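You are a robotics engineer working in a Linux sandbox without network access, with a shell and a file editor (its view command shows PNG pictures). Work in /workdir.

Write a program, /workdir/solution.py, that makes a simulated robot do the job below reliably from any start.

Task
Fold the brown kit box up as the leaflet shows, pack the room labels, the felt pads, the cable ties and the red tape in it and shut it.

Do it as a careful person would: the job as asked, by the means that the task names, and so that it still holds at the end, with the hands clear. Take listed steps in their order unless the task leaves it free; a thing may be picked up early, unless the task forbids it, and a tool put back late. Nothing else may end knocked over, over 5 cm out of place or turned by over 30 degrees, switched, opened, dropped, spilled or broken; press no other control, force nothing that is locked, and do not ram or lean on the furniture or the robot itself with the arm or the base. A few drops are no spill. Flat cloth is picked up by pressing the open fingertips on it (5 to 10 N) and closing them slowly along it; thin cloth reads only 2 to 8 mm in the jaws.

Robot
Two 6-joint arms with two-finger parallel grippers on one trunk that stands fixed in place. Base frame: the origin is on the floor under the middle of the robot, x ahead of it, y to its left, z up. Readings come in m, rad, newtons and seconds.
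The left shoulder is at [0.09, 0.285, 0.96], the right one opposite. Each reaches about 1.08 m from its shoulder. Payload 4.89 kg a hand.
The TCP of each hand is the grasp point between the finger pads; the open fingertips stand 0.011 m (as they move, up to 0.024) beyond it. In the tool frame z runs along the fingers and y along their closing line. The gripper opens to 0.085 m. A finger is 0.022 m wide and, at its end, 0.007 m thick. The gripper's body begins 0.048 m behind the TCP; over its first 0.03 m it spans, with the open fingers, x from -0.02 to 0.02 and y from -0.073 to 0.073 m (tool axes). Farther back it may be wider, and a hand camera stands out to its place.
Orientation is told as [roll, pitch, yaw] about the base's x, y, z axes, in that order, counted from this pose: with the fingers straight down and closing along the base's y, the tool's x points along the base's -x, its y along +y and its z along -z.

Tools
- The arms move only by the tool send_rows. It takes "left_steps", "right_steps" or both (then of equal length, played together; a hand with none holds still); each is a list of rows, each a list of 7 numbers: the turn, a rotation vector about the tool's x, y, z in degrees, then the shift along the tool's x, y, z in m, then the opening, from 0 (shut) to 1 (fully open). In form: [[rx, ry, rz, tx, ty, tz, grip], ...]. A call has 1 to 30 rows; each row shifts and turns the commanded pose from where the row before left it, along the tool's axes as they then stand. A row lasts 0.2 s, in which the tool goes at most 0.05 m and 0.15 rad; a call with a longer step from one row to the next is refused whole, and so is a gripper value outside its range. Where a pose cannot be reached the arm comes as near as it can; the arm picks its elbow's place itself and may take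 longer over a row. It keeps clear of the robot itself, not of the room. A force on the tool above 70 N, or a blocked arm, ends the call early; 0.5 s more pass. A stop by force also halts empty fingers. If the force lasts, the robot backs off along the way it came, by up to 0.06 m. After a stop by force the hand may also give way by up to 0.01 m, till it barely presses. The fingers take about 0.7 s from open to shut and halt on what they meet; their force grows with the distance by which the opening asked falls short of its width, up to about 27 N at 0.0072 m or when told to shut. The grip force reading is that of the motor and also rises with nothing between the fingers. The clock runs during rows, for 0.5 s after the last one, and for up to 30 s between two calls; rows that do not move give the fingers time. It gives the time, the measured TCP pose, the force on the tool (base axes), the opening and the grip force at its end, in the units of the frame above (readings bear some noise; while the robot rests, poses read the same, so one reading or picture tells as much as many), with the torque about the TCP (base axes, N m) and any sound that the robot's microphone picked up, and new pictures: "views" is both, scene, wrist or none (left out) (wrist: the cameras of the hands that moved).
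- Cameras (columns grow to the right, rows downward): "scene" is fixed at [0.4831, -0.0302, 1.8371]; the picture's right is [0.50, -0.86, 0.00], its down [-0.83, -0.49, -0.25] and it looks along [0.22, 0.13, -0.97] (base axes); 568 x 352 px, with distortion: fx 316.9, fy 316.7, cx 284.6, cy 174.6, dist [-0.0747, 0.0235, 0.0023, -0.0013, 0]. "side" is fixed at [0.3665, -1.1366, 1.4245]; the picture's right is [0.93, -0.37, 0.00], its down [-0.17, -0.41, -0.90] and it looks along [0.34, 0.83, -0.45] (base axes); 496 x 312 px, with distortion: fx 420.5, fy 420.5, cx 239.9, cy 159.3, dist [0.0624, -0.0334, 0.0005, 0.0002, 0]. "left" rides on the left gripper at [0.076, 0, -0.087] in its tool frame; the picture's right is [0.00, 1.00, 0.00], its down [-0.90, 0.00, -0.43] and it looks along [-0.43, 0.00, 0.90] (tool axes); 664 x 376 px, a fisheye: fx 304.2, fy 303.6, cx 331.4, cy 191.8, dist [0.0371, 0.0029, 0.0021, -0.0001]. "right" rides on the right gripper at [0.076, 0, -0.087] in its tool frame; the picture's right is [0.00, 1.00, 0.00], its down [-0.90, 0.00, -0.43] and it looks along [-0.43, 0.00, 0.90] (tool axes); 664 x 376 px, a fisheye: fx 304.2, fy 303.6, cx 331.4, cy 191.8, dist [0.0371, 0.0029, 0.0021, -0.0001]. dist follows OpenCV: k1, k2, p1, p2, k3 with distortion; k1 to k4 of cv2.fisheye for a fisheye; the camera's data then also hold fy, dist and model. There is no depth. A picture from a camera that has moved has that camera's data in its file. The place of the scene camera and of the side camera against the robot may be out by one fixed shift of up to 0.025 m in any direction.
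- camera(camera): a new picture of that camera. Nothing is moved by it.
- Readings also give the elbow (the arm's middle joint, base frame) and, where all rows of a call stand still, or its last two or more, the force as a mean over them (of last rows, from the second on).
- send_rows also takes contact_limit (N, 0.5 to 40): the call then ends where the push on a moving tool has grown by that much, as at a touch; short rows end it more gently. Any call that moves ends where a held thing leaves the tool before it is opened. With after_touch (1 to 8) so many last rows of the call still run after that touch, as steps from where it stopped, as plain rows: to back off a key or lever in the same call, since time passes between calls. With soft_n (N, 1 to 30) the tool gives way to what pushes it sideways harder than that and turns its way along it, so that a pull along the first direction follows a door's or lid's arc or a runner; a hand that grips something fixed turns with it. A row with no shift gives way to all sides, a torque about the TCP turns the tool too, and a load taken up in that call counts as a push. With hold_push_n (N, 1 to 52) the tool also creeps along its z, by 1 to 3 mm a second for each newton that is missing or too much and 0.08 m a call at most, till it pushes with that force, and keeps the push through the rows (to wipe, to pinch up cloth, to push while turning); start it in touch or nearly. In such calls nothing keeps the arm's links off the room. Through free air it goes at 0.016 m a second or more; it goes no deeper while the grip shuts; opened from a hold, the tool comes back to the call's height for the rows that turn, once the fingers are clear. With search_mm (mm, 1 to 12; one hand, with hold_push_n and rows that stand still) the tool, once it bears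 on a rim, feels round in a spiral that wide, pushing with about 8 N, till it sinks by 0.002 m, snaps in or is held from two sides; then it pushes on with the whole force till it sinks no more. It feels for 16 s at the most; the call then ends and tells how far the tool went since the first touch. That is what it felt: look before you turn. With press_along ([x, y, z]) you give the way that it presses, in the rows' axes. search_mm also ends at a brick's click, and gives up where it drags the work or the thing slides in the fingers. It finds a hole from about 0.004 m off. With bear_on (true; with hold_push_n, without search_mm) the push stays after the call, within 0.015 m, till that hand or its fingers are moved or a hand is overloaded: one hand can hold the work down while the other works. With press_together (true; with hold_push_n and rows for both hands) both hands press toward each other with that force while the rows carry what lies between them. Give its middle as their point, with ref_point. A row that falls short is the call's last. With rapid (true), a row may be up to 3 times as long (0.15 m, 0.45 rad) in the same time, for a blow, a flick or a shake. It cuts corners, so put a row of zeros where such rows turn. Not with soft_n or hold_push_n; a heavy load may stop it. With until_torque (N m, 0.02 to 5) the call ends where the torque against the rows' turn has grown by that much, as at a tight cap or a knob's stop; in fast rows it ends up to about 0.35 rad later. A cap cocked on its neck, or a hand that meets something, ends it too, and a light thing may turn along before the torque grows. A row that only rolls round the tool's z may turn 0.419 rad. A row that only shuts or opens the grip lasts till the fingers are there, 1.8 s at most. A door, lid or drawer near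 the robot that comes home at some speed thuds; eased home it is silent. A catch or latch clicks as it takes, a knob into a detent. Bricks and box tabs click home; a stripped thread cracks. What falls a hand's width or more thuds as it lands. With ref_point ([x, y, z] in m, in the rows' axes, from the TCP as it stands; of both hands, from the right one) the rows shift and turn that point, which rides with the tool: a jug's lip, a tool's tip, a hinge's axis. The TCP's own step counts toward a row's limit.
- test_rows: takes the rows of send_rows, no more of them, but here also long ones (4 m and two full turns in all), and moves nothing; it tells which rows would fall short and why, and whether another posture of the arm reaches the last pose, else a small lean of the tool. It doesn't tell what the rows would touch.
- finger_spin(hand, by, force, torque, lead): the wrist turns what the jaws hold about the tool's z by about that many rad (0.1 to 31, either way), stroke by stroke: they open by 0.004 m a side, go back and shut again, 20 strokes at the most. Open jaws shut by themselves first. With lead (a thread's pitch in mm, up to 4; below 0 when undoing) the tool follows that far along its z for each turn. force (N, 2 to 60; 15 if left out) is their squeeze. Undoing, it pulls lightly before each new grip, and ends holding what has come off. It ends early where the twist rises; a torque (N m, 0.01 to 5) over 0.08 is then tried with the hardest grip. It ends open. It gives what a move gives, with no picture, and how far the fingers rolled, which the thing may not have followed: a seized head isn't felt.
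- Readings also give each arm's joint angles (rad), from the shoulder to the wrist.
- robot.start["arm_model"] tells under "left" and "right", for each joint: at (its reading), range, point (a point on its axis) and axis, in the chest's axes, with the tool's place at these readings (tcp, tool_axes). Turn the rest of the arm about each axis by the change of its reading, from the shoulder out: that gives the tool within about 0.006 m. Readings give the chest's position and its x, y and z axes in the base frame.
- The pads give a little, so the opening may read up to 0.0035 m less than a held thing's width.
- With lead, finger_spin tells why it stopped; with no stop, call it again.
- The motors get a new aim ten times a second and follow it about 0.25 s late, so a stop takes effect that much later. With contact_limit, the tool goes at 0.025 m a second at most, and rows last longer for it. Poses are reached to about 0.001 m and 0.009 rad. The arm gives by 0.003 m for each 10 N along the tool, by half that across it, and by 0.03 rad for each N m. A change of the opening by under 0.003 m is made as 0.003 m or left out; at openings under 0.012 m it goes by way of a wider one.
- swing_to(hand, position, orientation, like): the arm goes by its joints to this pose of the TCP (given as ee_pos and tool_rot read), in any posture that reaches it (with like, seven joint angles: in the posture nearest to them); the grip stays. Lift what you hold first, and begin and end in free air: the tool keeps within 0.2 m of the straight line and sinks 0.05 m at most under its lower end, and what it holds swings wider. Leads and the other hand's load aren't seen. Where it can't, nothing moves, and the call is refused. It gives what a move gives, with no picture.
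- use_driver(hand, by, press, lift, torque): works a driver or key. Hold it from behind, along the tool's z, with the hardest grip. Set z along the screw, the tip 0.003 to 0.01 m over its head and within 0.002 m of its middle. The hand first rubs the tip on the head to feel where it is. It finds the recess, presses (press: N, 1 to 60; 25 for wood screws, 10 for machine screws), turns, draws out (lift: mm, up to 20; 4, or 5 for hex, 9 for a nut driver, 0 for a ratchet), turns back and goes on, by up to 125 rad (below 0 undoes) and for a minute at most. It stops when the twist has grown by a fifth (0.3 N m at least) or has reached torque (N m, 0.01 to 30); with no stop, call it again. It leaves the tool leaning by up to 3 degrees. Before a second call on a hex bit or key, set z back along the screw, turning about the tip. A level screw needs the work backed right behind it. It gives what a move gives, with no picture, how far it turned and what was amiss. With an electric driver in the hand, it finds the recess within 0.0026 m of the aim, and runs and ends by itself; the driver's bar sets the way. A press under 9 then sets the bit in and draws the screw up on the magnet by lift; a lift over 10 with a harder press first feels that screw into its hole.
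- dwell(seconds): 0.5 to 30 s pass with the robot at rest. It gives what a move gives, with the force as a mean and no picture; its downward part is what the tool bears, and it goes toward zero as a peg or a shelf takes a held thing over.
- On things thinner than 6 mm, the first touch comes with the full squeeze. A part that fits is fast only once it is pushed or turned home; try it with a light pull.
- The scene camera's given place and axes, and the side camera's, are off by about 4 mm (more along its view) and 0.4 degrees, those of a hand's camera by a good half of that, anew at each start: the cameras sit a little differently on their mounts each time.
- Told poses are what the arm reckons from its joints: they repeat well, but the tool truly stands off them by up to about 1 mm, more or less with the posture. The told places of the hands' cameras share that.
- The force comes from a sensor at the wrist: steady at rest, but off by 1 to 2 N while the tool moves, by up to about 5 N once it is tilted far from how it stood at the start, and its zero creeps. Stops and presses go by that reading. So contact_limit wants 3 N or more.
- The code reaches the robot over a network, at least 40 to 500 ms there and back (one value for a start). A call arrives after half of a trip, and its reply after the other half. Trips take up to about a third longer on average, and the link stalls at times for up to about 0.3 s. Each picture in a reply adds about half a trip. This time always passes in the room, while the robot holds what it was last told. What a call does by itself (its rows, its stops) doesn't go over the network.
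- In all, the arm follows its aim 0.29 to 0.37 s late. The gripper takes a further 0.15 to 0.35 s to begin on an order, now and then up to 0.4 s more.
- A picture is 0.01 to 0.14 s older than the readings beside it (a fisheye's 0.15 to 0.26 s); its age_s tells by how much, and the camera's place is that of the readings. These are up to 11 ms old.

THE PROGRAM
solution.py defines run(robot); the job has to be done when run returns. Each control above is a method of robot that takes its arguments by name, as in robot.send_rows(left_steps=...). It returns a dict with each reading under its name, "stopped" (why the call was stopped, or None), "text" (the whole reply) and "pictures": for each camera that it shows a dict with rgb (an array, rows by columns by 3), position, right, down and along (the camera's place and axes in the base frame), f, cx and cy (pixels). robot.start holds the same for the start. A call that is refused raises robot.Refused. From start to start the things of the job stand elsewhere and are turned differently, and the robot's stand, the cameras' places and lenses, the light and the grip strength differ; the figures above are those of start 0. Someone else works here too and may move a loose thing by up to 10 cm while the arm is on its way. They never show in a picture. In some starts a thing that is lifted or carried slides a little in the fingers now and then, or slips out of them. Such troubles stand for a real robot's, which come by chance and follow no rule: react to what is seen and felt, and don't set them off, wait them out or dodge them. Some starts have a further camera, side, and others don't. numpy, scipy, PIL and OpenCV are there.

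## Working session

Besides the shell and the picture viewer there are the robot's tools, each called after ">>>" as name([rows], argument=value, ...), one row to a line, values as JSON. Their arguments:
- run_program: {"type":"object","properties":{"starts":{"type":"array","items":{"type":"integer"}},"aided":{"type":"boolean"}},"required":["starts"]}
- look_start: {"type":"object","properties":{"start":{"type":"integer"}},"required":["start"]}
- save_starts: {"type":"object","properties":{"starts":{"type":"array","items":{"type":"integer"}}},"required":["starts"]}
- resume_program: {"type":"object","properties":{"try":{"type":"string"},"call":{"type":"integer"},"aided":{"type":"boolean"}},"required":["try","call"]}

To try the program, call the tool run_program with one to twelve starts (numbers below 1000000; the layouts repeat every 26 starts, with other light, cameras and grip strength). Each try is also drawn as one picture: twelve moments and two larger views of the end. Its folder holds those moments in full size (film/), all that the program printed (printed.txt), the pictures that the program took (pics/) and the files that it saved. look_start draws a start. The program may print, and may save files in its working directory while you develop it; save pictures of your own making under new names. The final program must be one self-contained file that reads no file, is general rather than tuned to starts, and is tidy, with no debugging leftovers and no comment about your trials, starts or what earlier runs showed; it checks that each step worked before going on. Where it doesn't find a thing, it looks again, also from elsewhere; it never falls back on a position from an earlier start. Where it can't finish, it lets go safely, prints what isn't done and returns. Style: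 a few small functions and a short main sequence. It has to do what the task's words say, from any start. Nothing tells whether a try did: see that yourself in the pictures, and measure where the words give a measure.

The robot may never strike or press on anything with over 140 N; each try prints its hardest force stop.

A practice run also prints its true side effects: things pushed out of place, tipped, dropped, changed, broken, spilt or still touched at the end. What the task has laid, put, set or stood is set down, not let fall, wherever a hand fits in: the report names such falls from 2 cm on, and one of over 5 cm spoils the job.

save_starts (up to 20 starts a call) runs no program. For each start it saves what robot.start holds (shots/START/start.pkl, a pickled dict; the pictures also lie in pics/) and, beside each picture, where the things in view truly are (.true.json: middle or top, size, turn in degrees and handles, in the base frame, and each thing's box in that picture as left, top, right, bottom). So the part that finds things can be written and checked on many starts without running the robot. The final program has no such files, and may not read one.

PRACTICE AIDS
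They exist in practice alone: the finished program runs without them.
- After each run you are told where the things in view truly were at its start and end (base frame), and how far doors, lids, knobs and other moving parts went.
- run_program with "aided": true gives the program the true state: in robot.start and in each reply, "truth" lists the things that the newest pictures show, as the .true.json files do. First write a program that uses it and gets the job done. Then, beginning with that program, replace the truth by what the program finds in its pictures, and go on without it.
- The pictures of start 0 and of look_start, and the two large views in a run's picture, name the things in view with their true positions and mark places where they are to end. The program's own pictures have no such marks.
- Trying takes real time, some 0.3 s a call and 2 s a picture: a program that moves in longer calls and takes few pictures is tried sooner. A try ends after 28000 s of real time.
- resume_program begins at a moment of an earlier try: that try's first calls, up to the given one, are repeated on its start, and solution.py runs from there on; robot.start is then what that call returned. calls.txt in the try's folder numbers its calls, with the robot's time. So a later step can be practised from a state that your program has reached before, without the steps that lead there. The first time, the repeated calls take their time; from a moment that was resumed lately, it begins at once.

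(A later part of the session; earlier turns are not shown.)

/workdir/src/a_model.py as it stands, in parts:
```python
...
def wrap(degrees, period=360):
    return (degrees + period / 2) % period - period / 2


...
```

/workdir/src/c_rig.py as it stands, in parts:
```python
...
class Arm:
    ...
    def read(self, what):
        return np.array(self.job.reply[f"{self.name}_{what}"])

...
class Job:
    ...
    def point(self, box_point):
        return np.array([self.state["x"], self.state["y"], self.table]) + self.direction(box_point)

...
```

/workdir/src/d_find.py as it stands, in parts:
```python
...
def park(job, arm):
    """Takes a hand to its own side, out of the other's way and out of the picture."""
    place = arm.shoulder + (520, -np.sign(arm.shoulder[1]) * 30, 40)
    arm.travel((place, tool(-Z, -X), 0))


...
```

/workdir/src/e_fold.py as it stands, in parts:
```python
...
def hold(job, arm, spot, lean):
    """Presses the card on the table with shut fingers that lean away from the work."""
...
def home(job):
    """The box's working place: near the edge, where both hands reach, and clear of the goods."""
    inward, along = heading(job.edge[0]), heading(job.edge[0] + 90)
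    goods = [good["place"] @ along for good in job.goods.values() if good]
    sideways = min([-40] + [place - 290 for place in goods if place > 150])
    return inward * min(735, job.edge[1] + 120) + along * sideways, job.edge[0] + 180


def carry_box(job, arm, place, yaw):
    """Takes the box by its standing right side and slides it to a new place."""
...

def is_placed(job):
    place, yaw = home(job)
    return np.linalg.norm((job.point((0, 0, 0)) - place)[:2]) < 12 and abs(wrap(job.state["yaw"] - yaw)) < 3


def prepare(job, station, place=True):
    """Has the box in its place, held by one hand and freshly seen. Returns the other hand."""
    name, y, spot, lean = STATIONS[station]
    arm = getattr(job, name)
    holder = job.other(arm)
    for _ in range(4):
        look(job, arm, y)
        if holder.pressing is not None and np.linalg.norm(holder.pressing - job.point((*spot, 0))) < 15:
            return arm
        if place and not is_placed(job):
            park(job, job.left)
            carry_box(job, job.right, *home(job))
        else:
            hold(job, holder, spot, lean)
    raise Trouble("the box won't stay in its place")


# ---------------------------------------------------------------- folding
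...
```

```bash
cd /workdir && cat src/f_pack.py src/g_main.py dev/hook.py dev/mk dev/lg dev/t1.py
```

```text
# ---------------------------------------------------------------- the lid

def rising(degrees):
    """The direction that points toward the lid's end and rises by an angle."""
    return rot(X, degrees) @ Y


def on_lid(wall, lid, distance, outside=0):
    """A point on the lid, so far from its hinge, for these folds of the back wall and the lid."""
    return (0, 86.5, CARD / 2) + 55 * rising(wall) + distance * rising(wall + lid) + outside * rising(wall + lid - 90)


def grab_front_wall(job, arm):
    """Steadies the box by its front wall, with the hand leaning out of the lid's way."""
    axes = rot(Y, 45) @ DOWN
    arm.travel(job.at((45, -83, 28) - 110 * axes[:, 2], axes, 40))
    arm.move([job.at((45, -83, 28), axes, 40)] + stay(2) + stay(6, 0))
    require(7 < arm.width() < 13, "the front wall is not between the fingers")


def release_front_wall(arm):
    arm.move(stay(4, 28))
    arm.back_out(130)


def open_lid(job):
    """Folds the back wall and the lid up, so that they stand open."""
    arm, holder = job.right, job.left
    look(job, arm, STATIONS["lid"][1])
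    holder.leave()
    look(job, arm, STATIONS["lid"][1], ["back wall"])
    grab_front_wall(job, holder)
    axes = tool(-rising(50), Y)

    def push(wall, lid, distance):
        return job.at(on_lid(wall, lid, distance, 2) - 11 * rising(140), axes)

    def wedge(wall, lid):
        return job.at(on_lid(wall, lid, 163) - 13 * rising(140) - 20 * rising(50), axes)

    arm.travel(job.at((0, 380, 150), axes))
    arm.move([job.at((0, 360, 9), axes), job.at((0, 318, 9), axes)] + stay(2), step=30)
    way = [wedge(*folds) for folds in ((9, 0), (20, 3), (28, 6), (36, 9))]
    way += [push(wall, 10, distance) for wall, distance in ((45, 140), (55, 135), (65, 130), (75, 125), (82, 120), (90, 120))]
    arm.move(way + [push(90, 25, 120), push(90, 38, 120)], step=30)
    job.dwell(8)
    arm.move([push(90, 20, 120)] + [push(wall, 10, 120) for wall in (90, 75, 60, 45)] + [job.at((0, 340, 130), axes)])
    release_front_wall(holder)
    park(job, arm)
    job.state.update({"back wall": 42, "lid": 18})
    look(job, holder, -100, ["back wall"])
    require(job.state["back wall"] > 25, "the lid does not stand open")


def shut_lid(job):
    """One hand brings the lid over and backs the wall; the other tucks the flap in and presses."""
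    back, front = job.right, job.left
    look(job, front, -100)
    grab_front_wall(job, front)

    def upper_finger(wall, lid, distance, rise):
        bulge = 7 * max(0, np.sin(np.radians(rise + 90 - wall - lid)))
        return job.at(on_lid(wall, lid, distance, 2 + bulge), tool(-rising(rise), X), 85, Z)

    def lower_finger(rise, y=89, z=48):
        return job.at((0, y, z), tool(-rising(rise), X), 85, -Z)

    def tuck(gap, flap):
        tip = on_lid(90, 90 - gap, 163) + 28 * rising(180 - gap + flap) + CARD / 2 * rising(90 - gap + flap)
        return job.at(tip - 11 * rising(13), slanted)

    slanted, upright = tool(-rising(103), -Y), tool(-Z, -Y)
    back.travel(job.at((0, 330, 150), tool(-rising(30), X), 85))
    back.move([upper_finger(40, 10, 100, 30)] + stay(1))
    way = [(55, 12, 100, 30), (70, 14, 95, 35), (82, 16, 90, 40), (90, 22, 85, 45), (90, 35, 80, 50), (90, 48, 78, 54)]
    back.move([upper_finger(*stop) for stop in way] + [lower_finger(57)] + stay(2), step=20)
    job.state.update({"back wall": 50, "lid": 35})
    release_front_wall(front)
    front.travel(job.at((60, -150, 190), slanted))
    front.move([tuck(32, 25)] + stay(2))
    for stop in ((28, 55), (27, 70), (27, 85), (27, 98), (25, 106), (20, 106), (16, 106), (13, 106)):
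        front.move([tuck(*stop)] + stay(2), step=8)
    back.move([lower_finger(68)] + stay(2), turn=3)
    front.move([job.at((0, -105, 70), slanted), job.at((0, -105, 125), slanted), job.at((0, -70, 125), upright)], step=20)
    front.move([job.at((0, -74, 85), upright), job.at((0, -79, 62), upright)] + stay(2), step=6)
    zero = front.force()
    for z in range(57, 35, -3):
        front.move([job.at((0, -79, z), upright)] + stay(3))
        if front.force()[2] - zero[2] > 30:
            break
    job.dwell(10)
    front.move([job.at((0, -79, 70), upright), job.at((0, -130, 170), upright)], step=20)
    back.move([lower_finger(68, 100, 55), lower_finger(68, 160, 150)], step=20)
    park(job, back)
    job.expect(90, "back wall", "lid", "flap", "right back ear", "left back ear")
    look(job, front, -100, ["lid"])
    require(job.state["back wall"] + job.state["lid"] > 174, "the lid does not stay shut")


# ---------------------------------------------------------------- packing

SLOTS = {"felt pads": (-42, 27, 0), "red tape": (-35, -32, -90), "room labels": (42, 29, 0), "cable ties": (42, -28, 0)}


def grip_over(job, arm, good, z, opening):
    """The waypoint with the fingertips across a good, so high over its foot."""
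    toward = bearing(arm.shoulder - good["place"])
    axes = tool(-Z, heading(toward + wrap(good["yaw"] - toward, 180)))
    return good["place"] + (job.table + 4 + z + tip_length(good["size"][1])) * Z, axes, opening


def freest_yaw(job, view, good):
    """The way to take a round good that leaves the fingers the most room."""
    pads = np.array([(x, side * y, 0) for x in range(-14, 15, 4) for y in range(38, 56, 3) for side in (1, -1)])
    middle = good["place"] + (job.state["z"] + 15) * Z

    def room(yaw):
        spots = view.spots(middle + pads @ rot(Z, yaw).T, job.state)[None]
        return (sample(view.table, spots) + 0.8 * sample(~view.seen, spots)).mean() - 0.001 * abs(yaw - good["yaw"])

    return max(good["yaw"] + np.arange(-90, 90, 10), key=room)


def hover(job, arm, name):
    """Brings the open hand over a good, looking until the good is seen right under it."""
    good = job.goods[name]
    for _ in range(4):
        arm.travel(grip_over(job, arm, good, 115, min(good["size"][1] + 24, 85)))
        view = job.view(arm.name, good["place"], 220)
        seen = find_good(view, job.state, name)
        require(seen, f"the {name} can't be seen")
        if name == "red tape":
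            seen["yaw"] = freest_yaw(job, view, {**seen, "yaw": good["yaw"]})
        moved, good = np.linalg.norm(seen["place"] - good["place"]), seen
        job.goods[name] = good
        if moved < 8 and good["fit"] > 0.75:
            break
    return good


def pack(job, name):
    arm = job.left
    good = hover(job, arm, name)
    width = good["size"][1]
    arm.travel(grip_over(job, arm, good, 35, min(width + 22, 85)), clear=0)
    require(not arm.move([grip_over(job, arm, good, 6, None)], step=5, contact_limit=8), f"no room beside the {name}")
    arm.move(stay(5, 0))
    require(abs(arm.width() - width) < 5, f"the {name} is not between the fingers")
    x, y, turn = SLOTS[name]

    def put(z, opening):
        return *job.at((x, y, z), rot(Z, turn) @ DOWN, width)[:2], opening

    arm.travel(put(40, 0), clear=100, carrying=True)
    arm.move([put(8, 0)], step=4, contact_limit=4, carrying=True)
    require(arm.width() > width - 8, f"the {name} has slipped")
    arm.move(stay(4, width + 9) + [put(110, None)])
    job.goods[name] = {**good, "place": job.point((x, y, 0)) * (1, 1, 0)}


# ---------------------------------------------------------------- the job

def let_go(job):
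    """Opens the fingers and draws both hands back along them."""
    for arm in sorted((job.left, job.right), key=lambda arm: arm.pressing is not None):
        try:
            arm.sync()
            if arm.place[2] < job.table + 200:
                if arm.pressing is None:
                    arm.move(stay(4, min(max(arm.width() + 10, 30), 85)))
                arm.back_out(100)
        except (Trouble, job.robot.Refused):
            arm.sync()


def attempt(job, step, *details, tries=4):
    """Does a step, and begins it again after a trouble."""
    title = " ".join([step.__name__.replace("_", " "), *details])
    for _ in range(tries):
        try:
            return step(job, *details)
        except (Trouble, job.robot.Refused) as trouble:
            print(f"{title}: {trouble}")
            let_go(job)
    raise Trouble(title)


def run(robot):
    job = Job(robot)
    try:
        attempt(job, survey)
        for side in ("right", "left"):
            attempt(job, fold_side, side)
        for end in ("back", "front"):
            for side in ("right", "left"):
                attempt(job, fold_ear, side, end)
        attempt(job, raise_front_wall)
        attempt(job, roll_front_wall)
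        attempt(job, raise_back_wall)
        for side in ("left", "right"):
            attempt(job, fold_wing, side)
        attempt(job, fold_flap)
        attempt(job, open_lid)
        for name in GOODS:
            attempt(job, pack, name)
        attempt(job, shut_lid)
        print("The box is folded, packed and shut.")
    except Trouble as step:
        print(f"Not done: {step}, and the steps after it.")

# ---- development hooks
import pickle
np.set_printoptions(precision=1, suppress=True, linewidth=200)
def log(*a):
    with open('log.txt','a') as f: print(*a, file=f)
TRUTH = {}; NV=[0]
_hear = Job.hear
def hear(self, reply):
    _hear(self, reply)
    for t in reply.get('truth') or []: TRUTH[t['name'].replace('brown kit box ','').replace('lid wing','wing').replace('lid flap','flap')] = t
    if reply['stopped'] and 'as much as was asked' not in reply['stopped']: log('   !!', reply['stopped'][:80])
Job.hear = hear
_view = Job.view
def view(self, camera, centre, half=420):
    v = _view(self, camera, centre, half)
    NV[0] += 1
    pickle.dump(dict(camera=camera, pic=self.reply['pictures'][camera], centre=centre, half=half, blobs=self.left.blobs()+self.right.blobs(), state=dict(self.state), edge=self.edge, truth=dict(TRUTH), clock=self.reply['clock']), open('v%03d.pkl' % NV[0],'wb'))
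    return v
Job.view = view
def sh(k): return ''.join(w[0] for w in k.split()).upper() if k not in ('lid','flap') else k.upper()
import sys
MOCK = False
def flog(*a):
    with open('moves.txt','a') as f: print(*a, file=f)
def caller():
    f = sys._getframe(2); out = []
    while f and len(out) < 2:
        if f.f_code.co_name not in ('move','travel','dbg_move','back_out','dbg_look'): out.append('%s:%d' % (f.f_code.co_name, f.f_lineno))
        f = f.f_back
    return '<'.join(out)
def tang(): return ' '.join('%s=%.0f' % (sh(k), t['now']) for k, t in TRUTH.items() if abs(t.get('now', 0)) > 1.5)
_move = Arm.move
def dbg_move(self, *a, **k):
    try: return _move(self, *a, **k)
    finally:
        t = TRUTH.get('brown kit box', {})
        flog('c%d t%.0f' % (NC[0], self.job.reply['clock']), self.name[0], caller(), 'e', np.round(self.pose()[0]-self.place).astype(int), 'F', self.force(), 'w%.1f' % self.width(), t.get('centre'), t.get('yaw'), t.get('tilt'), tang())
Arm.move = dbg_move
NC = [0]; _hear2 = Job.hear
def hear2(self, reply):
    NC[0] += 1; _hear2(self, reply)
Job.hear = hear2
_locate = locate
def locate(job, view, scan=()):
    ok = _locate(job, view, scan); s = job.state; t = TRUTH.get('brown kit box')
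    if t and not MOCK:
        off = ' '.join('%s=%.0f/%.0f' % (sh(k), s.get(k,0), TRUTH[k]['now']) for k in PANELS if k in TRUTH and (k in scan or abs(s.get(k,0)-TRUTH[k]['now']) > 5))
        log('  v%d' % NV[0], view.camera[0], '' if ok else 'LOST', 'err', np.array([s['x']-1000*t['centre'][0], s['y']-1000*t['centre'][1], wrap(s['yaw']-t['yaw'])]), off)
    else: log('  v%d' % NV[0], view.camera[0], '' if ok else 'LOST', '%.0f %.0f %.1f' % (s['x'], s['y'], s['yaw']), ' '.join('%s=%.0f' % (sh(k), s[k]) for k in scan))
    return ok
_attempt = attempt
def attempt(job, step, *details, **k):
    def wrapped(job, *d):
        log('c%d t%.0f' % (NC[0], job.reply['clock']), step.__name__, *d)
        try: return step(job, *d)
        except Exception as e:
            log('  TROUBLE c%d' % NC[0], repr(e)[:150]); raise
        finally: pickle.dump(dict(state=job.state, table=job.table, edge=job.edge, goods=job.goods, set_folds=job.set_folds, heard=job.heard, arms={a.name: (a.place, a.axes, a.opening, a.pressing) for a in (job.left, job.right)}), open('job%03d.pkl' % NC[0], 'wb'))
    wrapped.__name__ = step.__name__
    return _attempt(job, wrapped, *details, **k)
#!/bin/bash
cd /workdir; cat src/[a-z]_*.py dev/hook.py "$@" > solution.py; python3 -c "import ast;ast.parse(open('solution.py').read())"
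#!/bin/bash
cd /workdir; n=$(ls runs | tail -1 | cut -d_ -f1); for d in runs/${n}_*; do echo $d; cut -c1-${1:-170} $d/log.txt; tail -1 $d/calls.txt | cut -c1-100; done
import sys,json,glob,pickle,time
exec(open('src/a_model.py').read()+open('src/b_vision.py').read())
def loadpic(f):
    c=json.load(open(f[:-4]+'.json')); c=dict(c); c['rgb']=cv2.imread(f)[...,::-1]; return c
def truth(k):
    T={}
    for f in glob.glob(f'/workdir/shots/{k}/pics/*.true.json'):
        for t in json.load(open(f))['things']: T[t['name']]=t
    return T
def draw(v,st=None,marks=True):
    im=np.clip(v.rgb[...,::-1]*150,0,255).astype(np.uint8).copy(); im[~v.seen]//=3
    if st:
        for s in box_solids(st):
            cv2.polylines(im,[cv2.convexHull(np.round(8*v.spots(s,st)).astype(np.int32))],True,(255,255,0),1,cv2.LINE_AA,3)
    return im
def classes(v):
    im=np.zeros(v.seen.shape+(3,),np.uint8); im[v.card]=(0,140,255); im[v.ground]=(90,90,90); im[v.table]=(200,200,200); return im
np.set_printoptions(precision=1, suppress=True, linewidth=200)
def loadview(f, centre=None, half=None):
    d=pickle.load(open(f,'rb')); c=d['centre'] if centre is None else centre
    v=View(d['camera'],d['pic'],(c[0],c[1],d['state']['z']),half or d['half'],d['blobs'],d['edge']); v.d=d
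    return v
def grid(ims,cols,sc=1,out='view/a.png'):
    ims=[cv2.resize(i,None,fx=sc,fy=sc,interpolation=cv2.INTER_AREA) for i in ims]
    while len(ims)%cols: ims.append(ims[0]*0)
    cv2.imwrite(out,np.vstack([np.hstack(ims[i:i+cols]) for i in range(0,len(ims),cols)]))
```

```bash
cd /workdir && python3 - <<'E'
import re
p='src/e_fold.py'; s=open(p).read()
s=s.replace('''def is_placed(job):
    place, yaw = home(job)
    return np.linalg.norm((job.point((0, 0, 0)) - place)[:2]) < 12 and abs(wrap(job.state["yaw"] - yaw)) < 3
''','''def is_placed(job):
    place, yaw = home(job)
    return np.linalg.norm((job.point((0, 0, 0)) - place)[:2]) < 20 and abs(wrap(job.state["yaw"] - yaw)) < 5
''')
s=s.replace('''        if holder.pressing is not None and np.linalg.norm(holder.pressing - job.point((*spot, 0))) < 15:
            return arm
        if place and not is_placed(job):
            park(job, job.left)
            carry_box(job, job.right, *home(job))
        else:
            hold(job, holder, spot, lean)
''','''        if place and not is_placed(job):
            park(job, job.left)
            carry_box(job, job.right, *home(job))
        elif holder.pressing is None or np.linalg.norm(holder.pressing - job.point((*spot, 0))) > 15:
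            hold(job, holder, spot, lean)
        else:
            return arm
''')
open(p,'w').write(s)
E
dev/mk && python3 dev/mock.py 14 2>&1 | tail -30
```

```text
The box is folded, packed and shut.
mock done: t=699 calls=244 pics=40
```

View /workdir/start0/pics/000_scene.png

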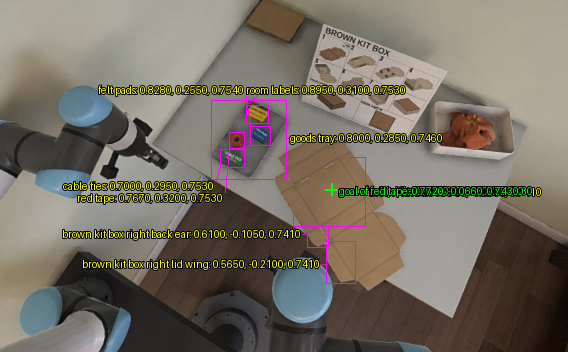

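>>> run_program(starts=[14,0], aided=true)

```text
start 14: the program ran to its end; ended at 852 s after 320 calls; force stops 0; side effects: none; picture: runs/042_start14/film.png
truly, at the start (base frame, m): brown kit box middle [0.792, -0.118, 0.741], turned 177.0 degrees; room labels middle [0.895, 0.31, 0.753], turned -87.0 degrees; brown kit box inside top [0.791, -0.12, 0.743], turned 177.0 degrees; felt pads middle [0.828, 0.255, 0.754], turned -95.0 degrees; cable ties middle [0.7, 0.295, 0.753], turned -88.0 degrees; red tape middle [0.767, 0.32, 0.753], turned -90.0 degrees; brown kit box right back ear middle [0.662, -0.224, 0.741], turned to 0.0 degrees (shut 90.0, open 0.0); brown kit box right side middle [0.668, -0.112, 0.741], turned to 0.0 degrees (shut 90.0, open 0.0); brown kit box right lid wing middle [0.666, -0.339, 0.741], turned to 0.0 degrees (shut 90.0, open 0.0); brown kit box right front ear middle [0.674, 0.001, 0.741], turned to -0.0 degrees (shut 90.0, open 0.0); goods tray middle [0.8, 0.285, 0.746], turned -90.0 degrees
truly, at the end (base frame, m): brown kit box middle [0.72, -0.039, 0.741], turned 180.0 degrees; room labels middle [0.679, -0.066, 0.752], turned 0.0 degrees; brown kit box inside top [0.72, -0.04, 0.743], turned 180.0 degrees; felt pads middle [0.763, -0.064, 0.753], turned -1.0 degrees; cable ties middle [0.678, -0.009, 0.752], turned 0.0 degrees; red tape middle [0.753, -0.006, 0.752], turned 175.0 degrees; brown kit box wall top middle [0.721, 0.045, 0.797], turned to 89.3 degrees (shut 90.0, open 0.0); brown kit box left front ear middle [0.788, 0.045, 0.769], turned to 89.6 degrees (shut 90.0, open 0.0); brown kit box lid flap middle [0.721, 0.037, 0.773], turned to 86.1 degrees (shut 90.0, open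 0.0); brown kit box front wall middle [0.721, 0.048, 0.769], turned to 89.5 degrees (shut 90.0, open 0.0); brown kit box inner wall middle [0.721, 0.042, 0.769], turned to 91.1 degrees (shut 90.0, open 0.0); brown kit box lid middle [0.72, -0.046, 0.796], turned to 92.4 degrees (shut 90.0, open 0.0); brown kit box left lid wing middle [0.813, -0.043, 0.775], turned to 89.5 degrees (shut 90.0, open 0.0); brown kit box left side middle [0.817, -0.039, 0.769], turned to 89.3 degrees (shut 90.0, open 0.0); brown kit box right front ear middle [0.653, 0.045, 0.769], turned to 89.6 degrees (shut 90.0, open 0.0); brown kit box right lid wing middle [0.628, -0.042, 0.775], turned to 89.5 degrees (shut 90.0, open 0.0)
truly, parts that move: brown kit box right back ear turns from 90 (shut) to 0 (open) degrees: 0 at the start, -27.9 to 149.5 on the way, 89.5 at the end; brown kit box right side turns from 90 (shut) to 0 (open) degrees: 0 at the start, 0 to 146.9 on the way, 89.3 at the end; brown kit box right lid wing turns from 90 (shut) to 0 (open) degrees: 0 at the start, 0 to 151.5 on the way, 89.5 at the end; brown kit box right front ear turns from 90 (shut) to 0 (open) degrees: -0 at the start, -27.9 to 146.5 on the way, 89.6 at the end; brown kit box lid flap turns from 90 (shut) to 0 (open) degrees: 0 at the start, -0.4 to 102.1 on the way, 86.1 at the end; brown kit box lid turns from 90 (shut) to 0 (open) degrees: 0 at the start, -1.1 to 92.5 on the way, 92.4 at the end; brown kit box back wall turns from 90 (shut) to 0 (open) degrees: -0 at the start, -0.4 to 90.5 on the way, 87.7 at the end; brown kit box left lid wing turns from 90 (shut) to 0 (open) degrees: 0 at the start, 0 to 151.2 on the way, 89.5 at the end
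raise front wall: the edge did not come up
fold wing right: the edge did not come up
The box is folded, packed and shut.

start 0: the program ran to its end; ended at 667 s after 228 calls; force stops 0; side effects: none; picture: runs/042_start0/film.png
truly, at the start (base frame, m): brown kit box middle [0.773, -0.065, 0.741], turned 152.0 degrees; room labels middle [0.895, 0.31, 0.753], turned -87.0 degrees; brown kit box inside top [0.772, -0.066, 0.743], turned 152.0 degrees; felt pads middle [0.828, 0.255, 0.754], turned -95.0 degrees; cable ties middle [0.7, 0.295, 0.753], turned -88.0 degrees; red tape middle [0.767, 0.32, 0.753], turned -90.0 degrees; brown kit box right back ear middle [0.61, -0.105, 0.741], turned to 0.0 degrees (shut 90.0, open 0.0); brown kit box right lid wing middle [0.565, -0.21, 0.741], turned to 0.0 degrees (shut 90.0, open 0.0); goods tray middle [0.8, 0.285, 0.746], turned -90.0 degrees
truly, at the end (base frame, m): brown kit box middle [0.718, -0.04, 0.741], turned 179.0 degrees; room labels middle [0.895, 0.31, 0.753], turned -87.0 degrees; brown kit box inside top [0.718, -0.042, 0.743], turned 179.0 degrees; felt pads middle [0.828, 0.255, 0.754], turned -95.0 degrees; cable ties middle [0.7, 0.295, 0.753], turned -88.0 degrees; red tape middle [0.767, 0.32, 0.753], turned -90.0 degrees; brown kit box inner wall middle [0.72, 0.054, 0.799], turned to 72.9 degrees (shut 90.0, open 0.0); brown kit box wall top middle [0.721, 0.08, 0.788], turned to 38.8 degrees (shut 90.0, open 0.0); brown kit box right back ear middle [0.648, -0.124, 0.77], turned to 85.5 degrees (shut 90.0, open 0.0); brown kit box left back ear middle [0.786, -0.125, 0.771], turned to 88.4 degrees (shut 90.0, open 0.0); brown kit box back wall middle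 [0.716, -0.154, 0.741], turned to 0.0 degrees (shut 90.0, open 0.0); brown kit box front wall middle [0.721, 0.064, 0.763], turned to 51.8 degrees (shut 90.0, open 0.0); brown kit box right front ear middle [0.652, 0.046, 0.77], turned to 86.9 degrees (shut 90.0, open 0.0); brown kit box left front ear middle [0.789, 0.044, 0.771], turned to 84.6 degrees (shut 90.0, open 0.0); brown kit box right side middle [0.621, -0.038, 0.769], turned to 87.5 degrees (shut 90.0, open 0.0); brown kit box left side middle [0.817, -0.042, 0.769], turned to 86.5 degrees (shut 90.0, open 0.0)
truly, parts that move: brown kit box right back ear turns from 90 (shut) to 0 (open) degrees: 0 at the start, -27.6 to 146.7 on the way, 85.5 at the end; brown kit box right lid wing turns from 90 (shut) to 0 (open) degrees: 0 at the start, 0 to 0 on the way, 0 at the end; brown kit box right front ear turns from 90 (shut) to 0 (open) degrees: -0 at the start, -27.7 to 146.4 on the way, 86.9 at the end; brown kit box lid flap turns from 90 (shut) to 0 (open) degrees: 0 at the start, 0 to 0 on the way, 0 at the end; brown kit box lid turns from 90 (shut) to 0 (open) degrees: -0 at the start, -0.5 to 0.1 on the way, -0.2 at the end; brown kit box left lid wing turns from 90 (shut) to 0 (open) degrees: 0 at the start, 0 to 0.1 on the way, 0.1 at the end; brown kit box back wall turns from 90 (shut) to 0 (open) degrees: -0 at the start, -0.2 to 1.3 on the way, 0 at the end; brown kit box left back ear turns from 90 (shut) to 0 (open) degrees: 0 at the start, -23 to 149.1 on the way, 88.4 at the end
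roll front wall: the tabs are not in their slots
roll front wall: the inner wall is not down
roll front wall: the inner wall is not down
roll front wall: the inner wall is not down
Not done: roll front wall, and the steps after it.
```

```bash
cd /workdir && dev/lg 150
```

```text
runs/042_start0
c0 t0 survey
  v2 r  err [-1.1  1.8 -0.7] 
  v3 r  err [-3.  -1.5 -0.8] 
  v4 r  err [ 0.3 -4.1 -0.7] 
  v5 l  err [-1.5 -2.5 -0.4] 
  v6 l  err [ 1.9 -1.1 -0.4] 
  v7 l  err [-0.2  2.2 -0.5] 
c19 t60 fold_side right
  v8 r  err [-0.2 -1.4 -0.7] 
  v9 r  err [-0.  -1.4 -0.7] 
  v10 r  err [ 0.6 -0.9  0.1] RS=88/87 RBE=-2/-13
c38 t121 fold_side left
  v11 r  err [ 0.8 -1.3  0. ] RBE=-2/-13
  v12 r  err [ 0.7 -1.5 -0. ] RBE=-2/-13
  v13 r  err [ 0.6 -1.4 -0.6] RBE=-2/-13 LS=87/86
c64 t205 fold_ear right back
  v14 r  err [ 0.7 -1.2 -0.8] RBE=75/86
c72 t237 fold_ear left back
  v15 r  err [ 0.6 -1.1 -0.8] RBE=75/86 LBE=76/89
c80 t272 fold_ear right front
  v16 l  err [ 0.9 -0.2 -0.2] RBE=102/86 LBE=105/89
  v17 l  err [-0.3 -0.8 -0.2] RBE=102/86 LBE=105/89
  v18 l  err [-0.1 -0.1 -0.1] RFE=75/87 RBE=102/86 LBE=105/89
c99 t331 fold_ear left front
  v19 l  err [ 0.  -0.1  0.1] RFE=75/87 RBE=102/86 LFE=76/84 LBE=103/89
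c107 t366 raise_front_wall
  v20 l  err [-0.5 -0.6  0.4] FW=43/44 RBE=103/86 LBE=102/89
c119 t399 roll_front_wall
   !! stopped in row 3 (left hand): the held thing left the tool; the commanded pose i
  v21 l  err [ 0.3 -0.2 -0.2] FW=53/52 IW=90/73 RBE=105/86 LBE=105/89
  TROUBLE c147 Trouble('the tabs are not in their slots')
c148 t476 roll_front_wall
  v22 l  err [-0.6 -0.2 -0.1] IW=79/73 RBE=106/86 LBE=106/89
  v23 l  err [-0.2 -0.5  0. ] IW=79/73 RBE=108/86 LBE=107/89
  TROUBLE c171 Trouble('the inner wall is not down')
c174 t541 roll_front_wall
  v24 l  err [-0.8 -0.6  0.1] IW=78/73 RBE=110/86 LBE=108/88
  v25 l  err [-0.6 -0.7  0.1] IW=78/73 RBE=109/86 LBE=107/88
  TROUBLE c197 Trouble('the inner wall is not down')
   !! stopped in row 3 (left hand): the held thing left the tool; the commanded pose i
c201 t600 roll_front_wall
  v26 l  err [-1.3 -0.4  0.1] RBE=109/86 LBE=106/88
  v27 l  err [-1.1 -0.3  0.1] RBE=110/86 LBE=106/88
   !! stopped in row 4 (left hand): the held thing left the tool; the commanded pose i
  TROUBLE c225 Trouble('the inner wall is not down')
228 666.8 s send_rows
runs/042_start14
c0 t0 survey
  v2 r  err [-1.   1.7 -0.1] 
  v3 r  err [-2.3  1.  -0.1] 
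  v4 r  err [-1.5 -0.1 -0. ] 
  v5 l  err [-5.2 -1.8 -0.4] LS=-5/-0
  v6 l  err [-0.3 -4.5 -0.4] LS=-6/-0
  v7 l  err [ 3.1  0.1 -0.4] 
c19 t52 fold_side right
  v8 r  err [-1.   0.5 -0. ] 
  v9 r  err [-0.6  0.7 -0.1] 
  v10 r  err [-0.5  1.  -0.3] RS=89/87 RBE=-2/-13
c38 t108 fold_side left
  v11 r  err [-0.9  1.1  0.2] RBE=-2/-13
  v12 r  err [-1.   0.9  0.2] RBE=-2/-13
  v13 r  err [-0.7  1.3  0.2] RBE=-2/-13 LS=87/86
c64 t182 fold_ear right back
  v14 r  err [-0.6  0.3  0. ] RBE=75/90
c72 t211 fold_ear left back
  v15 r  err [-1.   0.7  0.4] RBE=75/90 LBE=76/88
c80 t243 fold_ear right front
  v16 l  err [-0.8  1.   0.4] RBE=107/90 LBE=102/88
  v17 l  err [-0.6  0.8  0.4] RBE=107/90 LBE=103/88
  v18 l  err [-0.2  1.  -0.6] RFE=75/86 RBE=108/89 LBE=103/88
c99 t297 fold_ear left front
   !! stopped in row 11 (left hand): the held thing left the tool; the commanded pose 
  v19 l  err [-0.5  0.8 -0.3] RFE=75/86 RBE=109/89 LFE=75/84 LBE=104/88
c108 t332 raise_front_wall
  TROUBLE c111 Trouble('the edge did not come up')
c114 t344 raise_front_wall
  v20 l  err [-0.8  0.9 -0.1] FW=-5/0 WT=9/1 RFE=76/86 RBE=108/89 LFE=76/84 LBE=104/88
  v21 l  err [-0.   1.2 -0.1] FW=-6/0 WT=11/1 RFE=76/86 RBE=110/89 LFE=76/84 LBE=105/88
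  v22 l  err [-1.5  1.   0.3] FW=41/42 IW=37/30 RS=88/83 RBE=112/89 LBE=103/88
c136 t390 roll_front_wall
   !! stopped in row 3 (left hand): the held thing left the tool; the commanded pose i
   !! stopped in row 4 (left hand): the held thing left the tool; the commanded pose i
   !! stopped in row 4 (left hand): the held thing left the tool; the commanded pose i
   !! stopped in row 1 (left hand): the held thing left the tool; the commanded pose i
   !! stopped in row 1 (left hand): the held thing left the tool; the commanded pose i
  v23 l  err [-0.7  1.  -0.3] FW=92/90 RBE=113/89 LBE=103/88
c168 t460 raise_back_wall
  v24 r  err [-0.6  1.5 -0.2] RBE=112/89 LBE=103/88
  v25 r  err [-0.7  1.1 -0.2] RBE=112/89 LBE=102/88
c196 t526 fold_wing left
  v26 r  err [-0.2  0.4 -0.2] BW=-3/2 RBE=109/89 LBE=101/88
  v27 r  err [-0.9  0.3  0.4] BW=-3/2 RBE=108/89 LW=91/90 LBE=100/88
c207 t562 fold_wing right
   !! stopped in row 3 (right hand): the held thing left the tool; the commanded pose 
  TROUBLE c211 Trouble('the edge did not come up')
c214 t578 fold_wing right
  v28 r  err [-0.2  1.4  0.3] LID=4/-1 RBE=107/89 LBE=98/88
  v29 r  err [-1.1  0.5  0.2] BW=-3/3 RBE=105/89 LBE=97/88
  v30 r  err [-0.2  0.3  0.5] BW=-3/3 RW=91/90 RBE=104/89 LBE=96/88
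c233 t629 fold_flap
  v31 r  err [-0.1  0.3  0.4] BW=-3/3 FLAP=54/55 RBE=102/89 LBE=95/88
c239 t644 open_lid
  v32 r  err [-0.9  0.7  0.5] BW=-0/4 LID=5/-1 RBE=99/89 LBE=95/88
  v33 l  err [-1.9  0.7  0.4] BW=34/42 LID=23/17 RBE=100/90 LBE=95/88
c254 t693 pack felt pads
c262 t714 pack red tape
c270 t733 pack room labels
c278 t752 pack cable ties
c286 t772 shut_lid
  v38 l  err [-2.   1.5  0.4] BW=34/42 LID=24/17 RBE=101/90 LBE=96/88
  v39 l  err [-1.6  1.2 -0.3] LID=83/92
320 852.2 s camera
```

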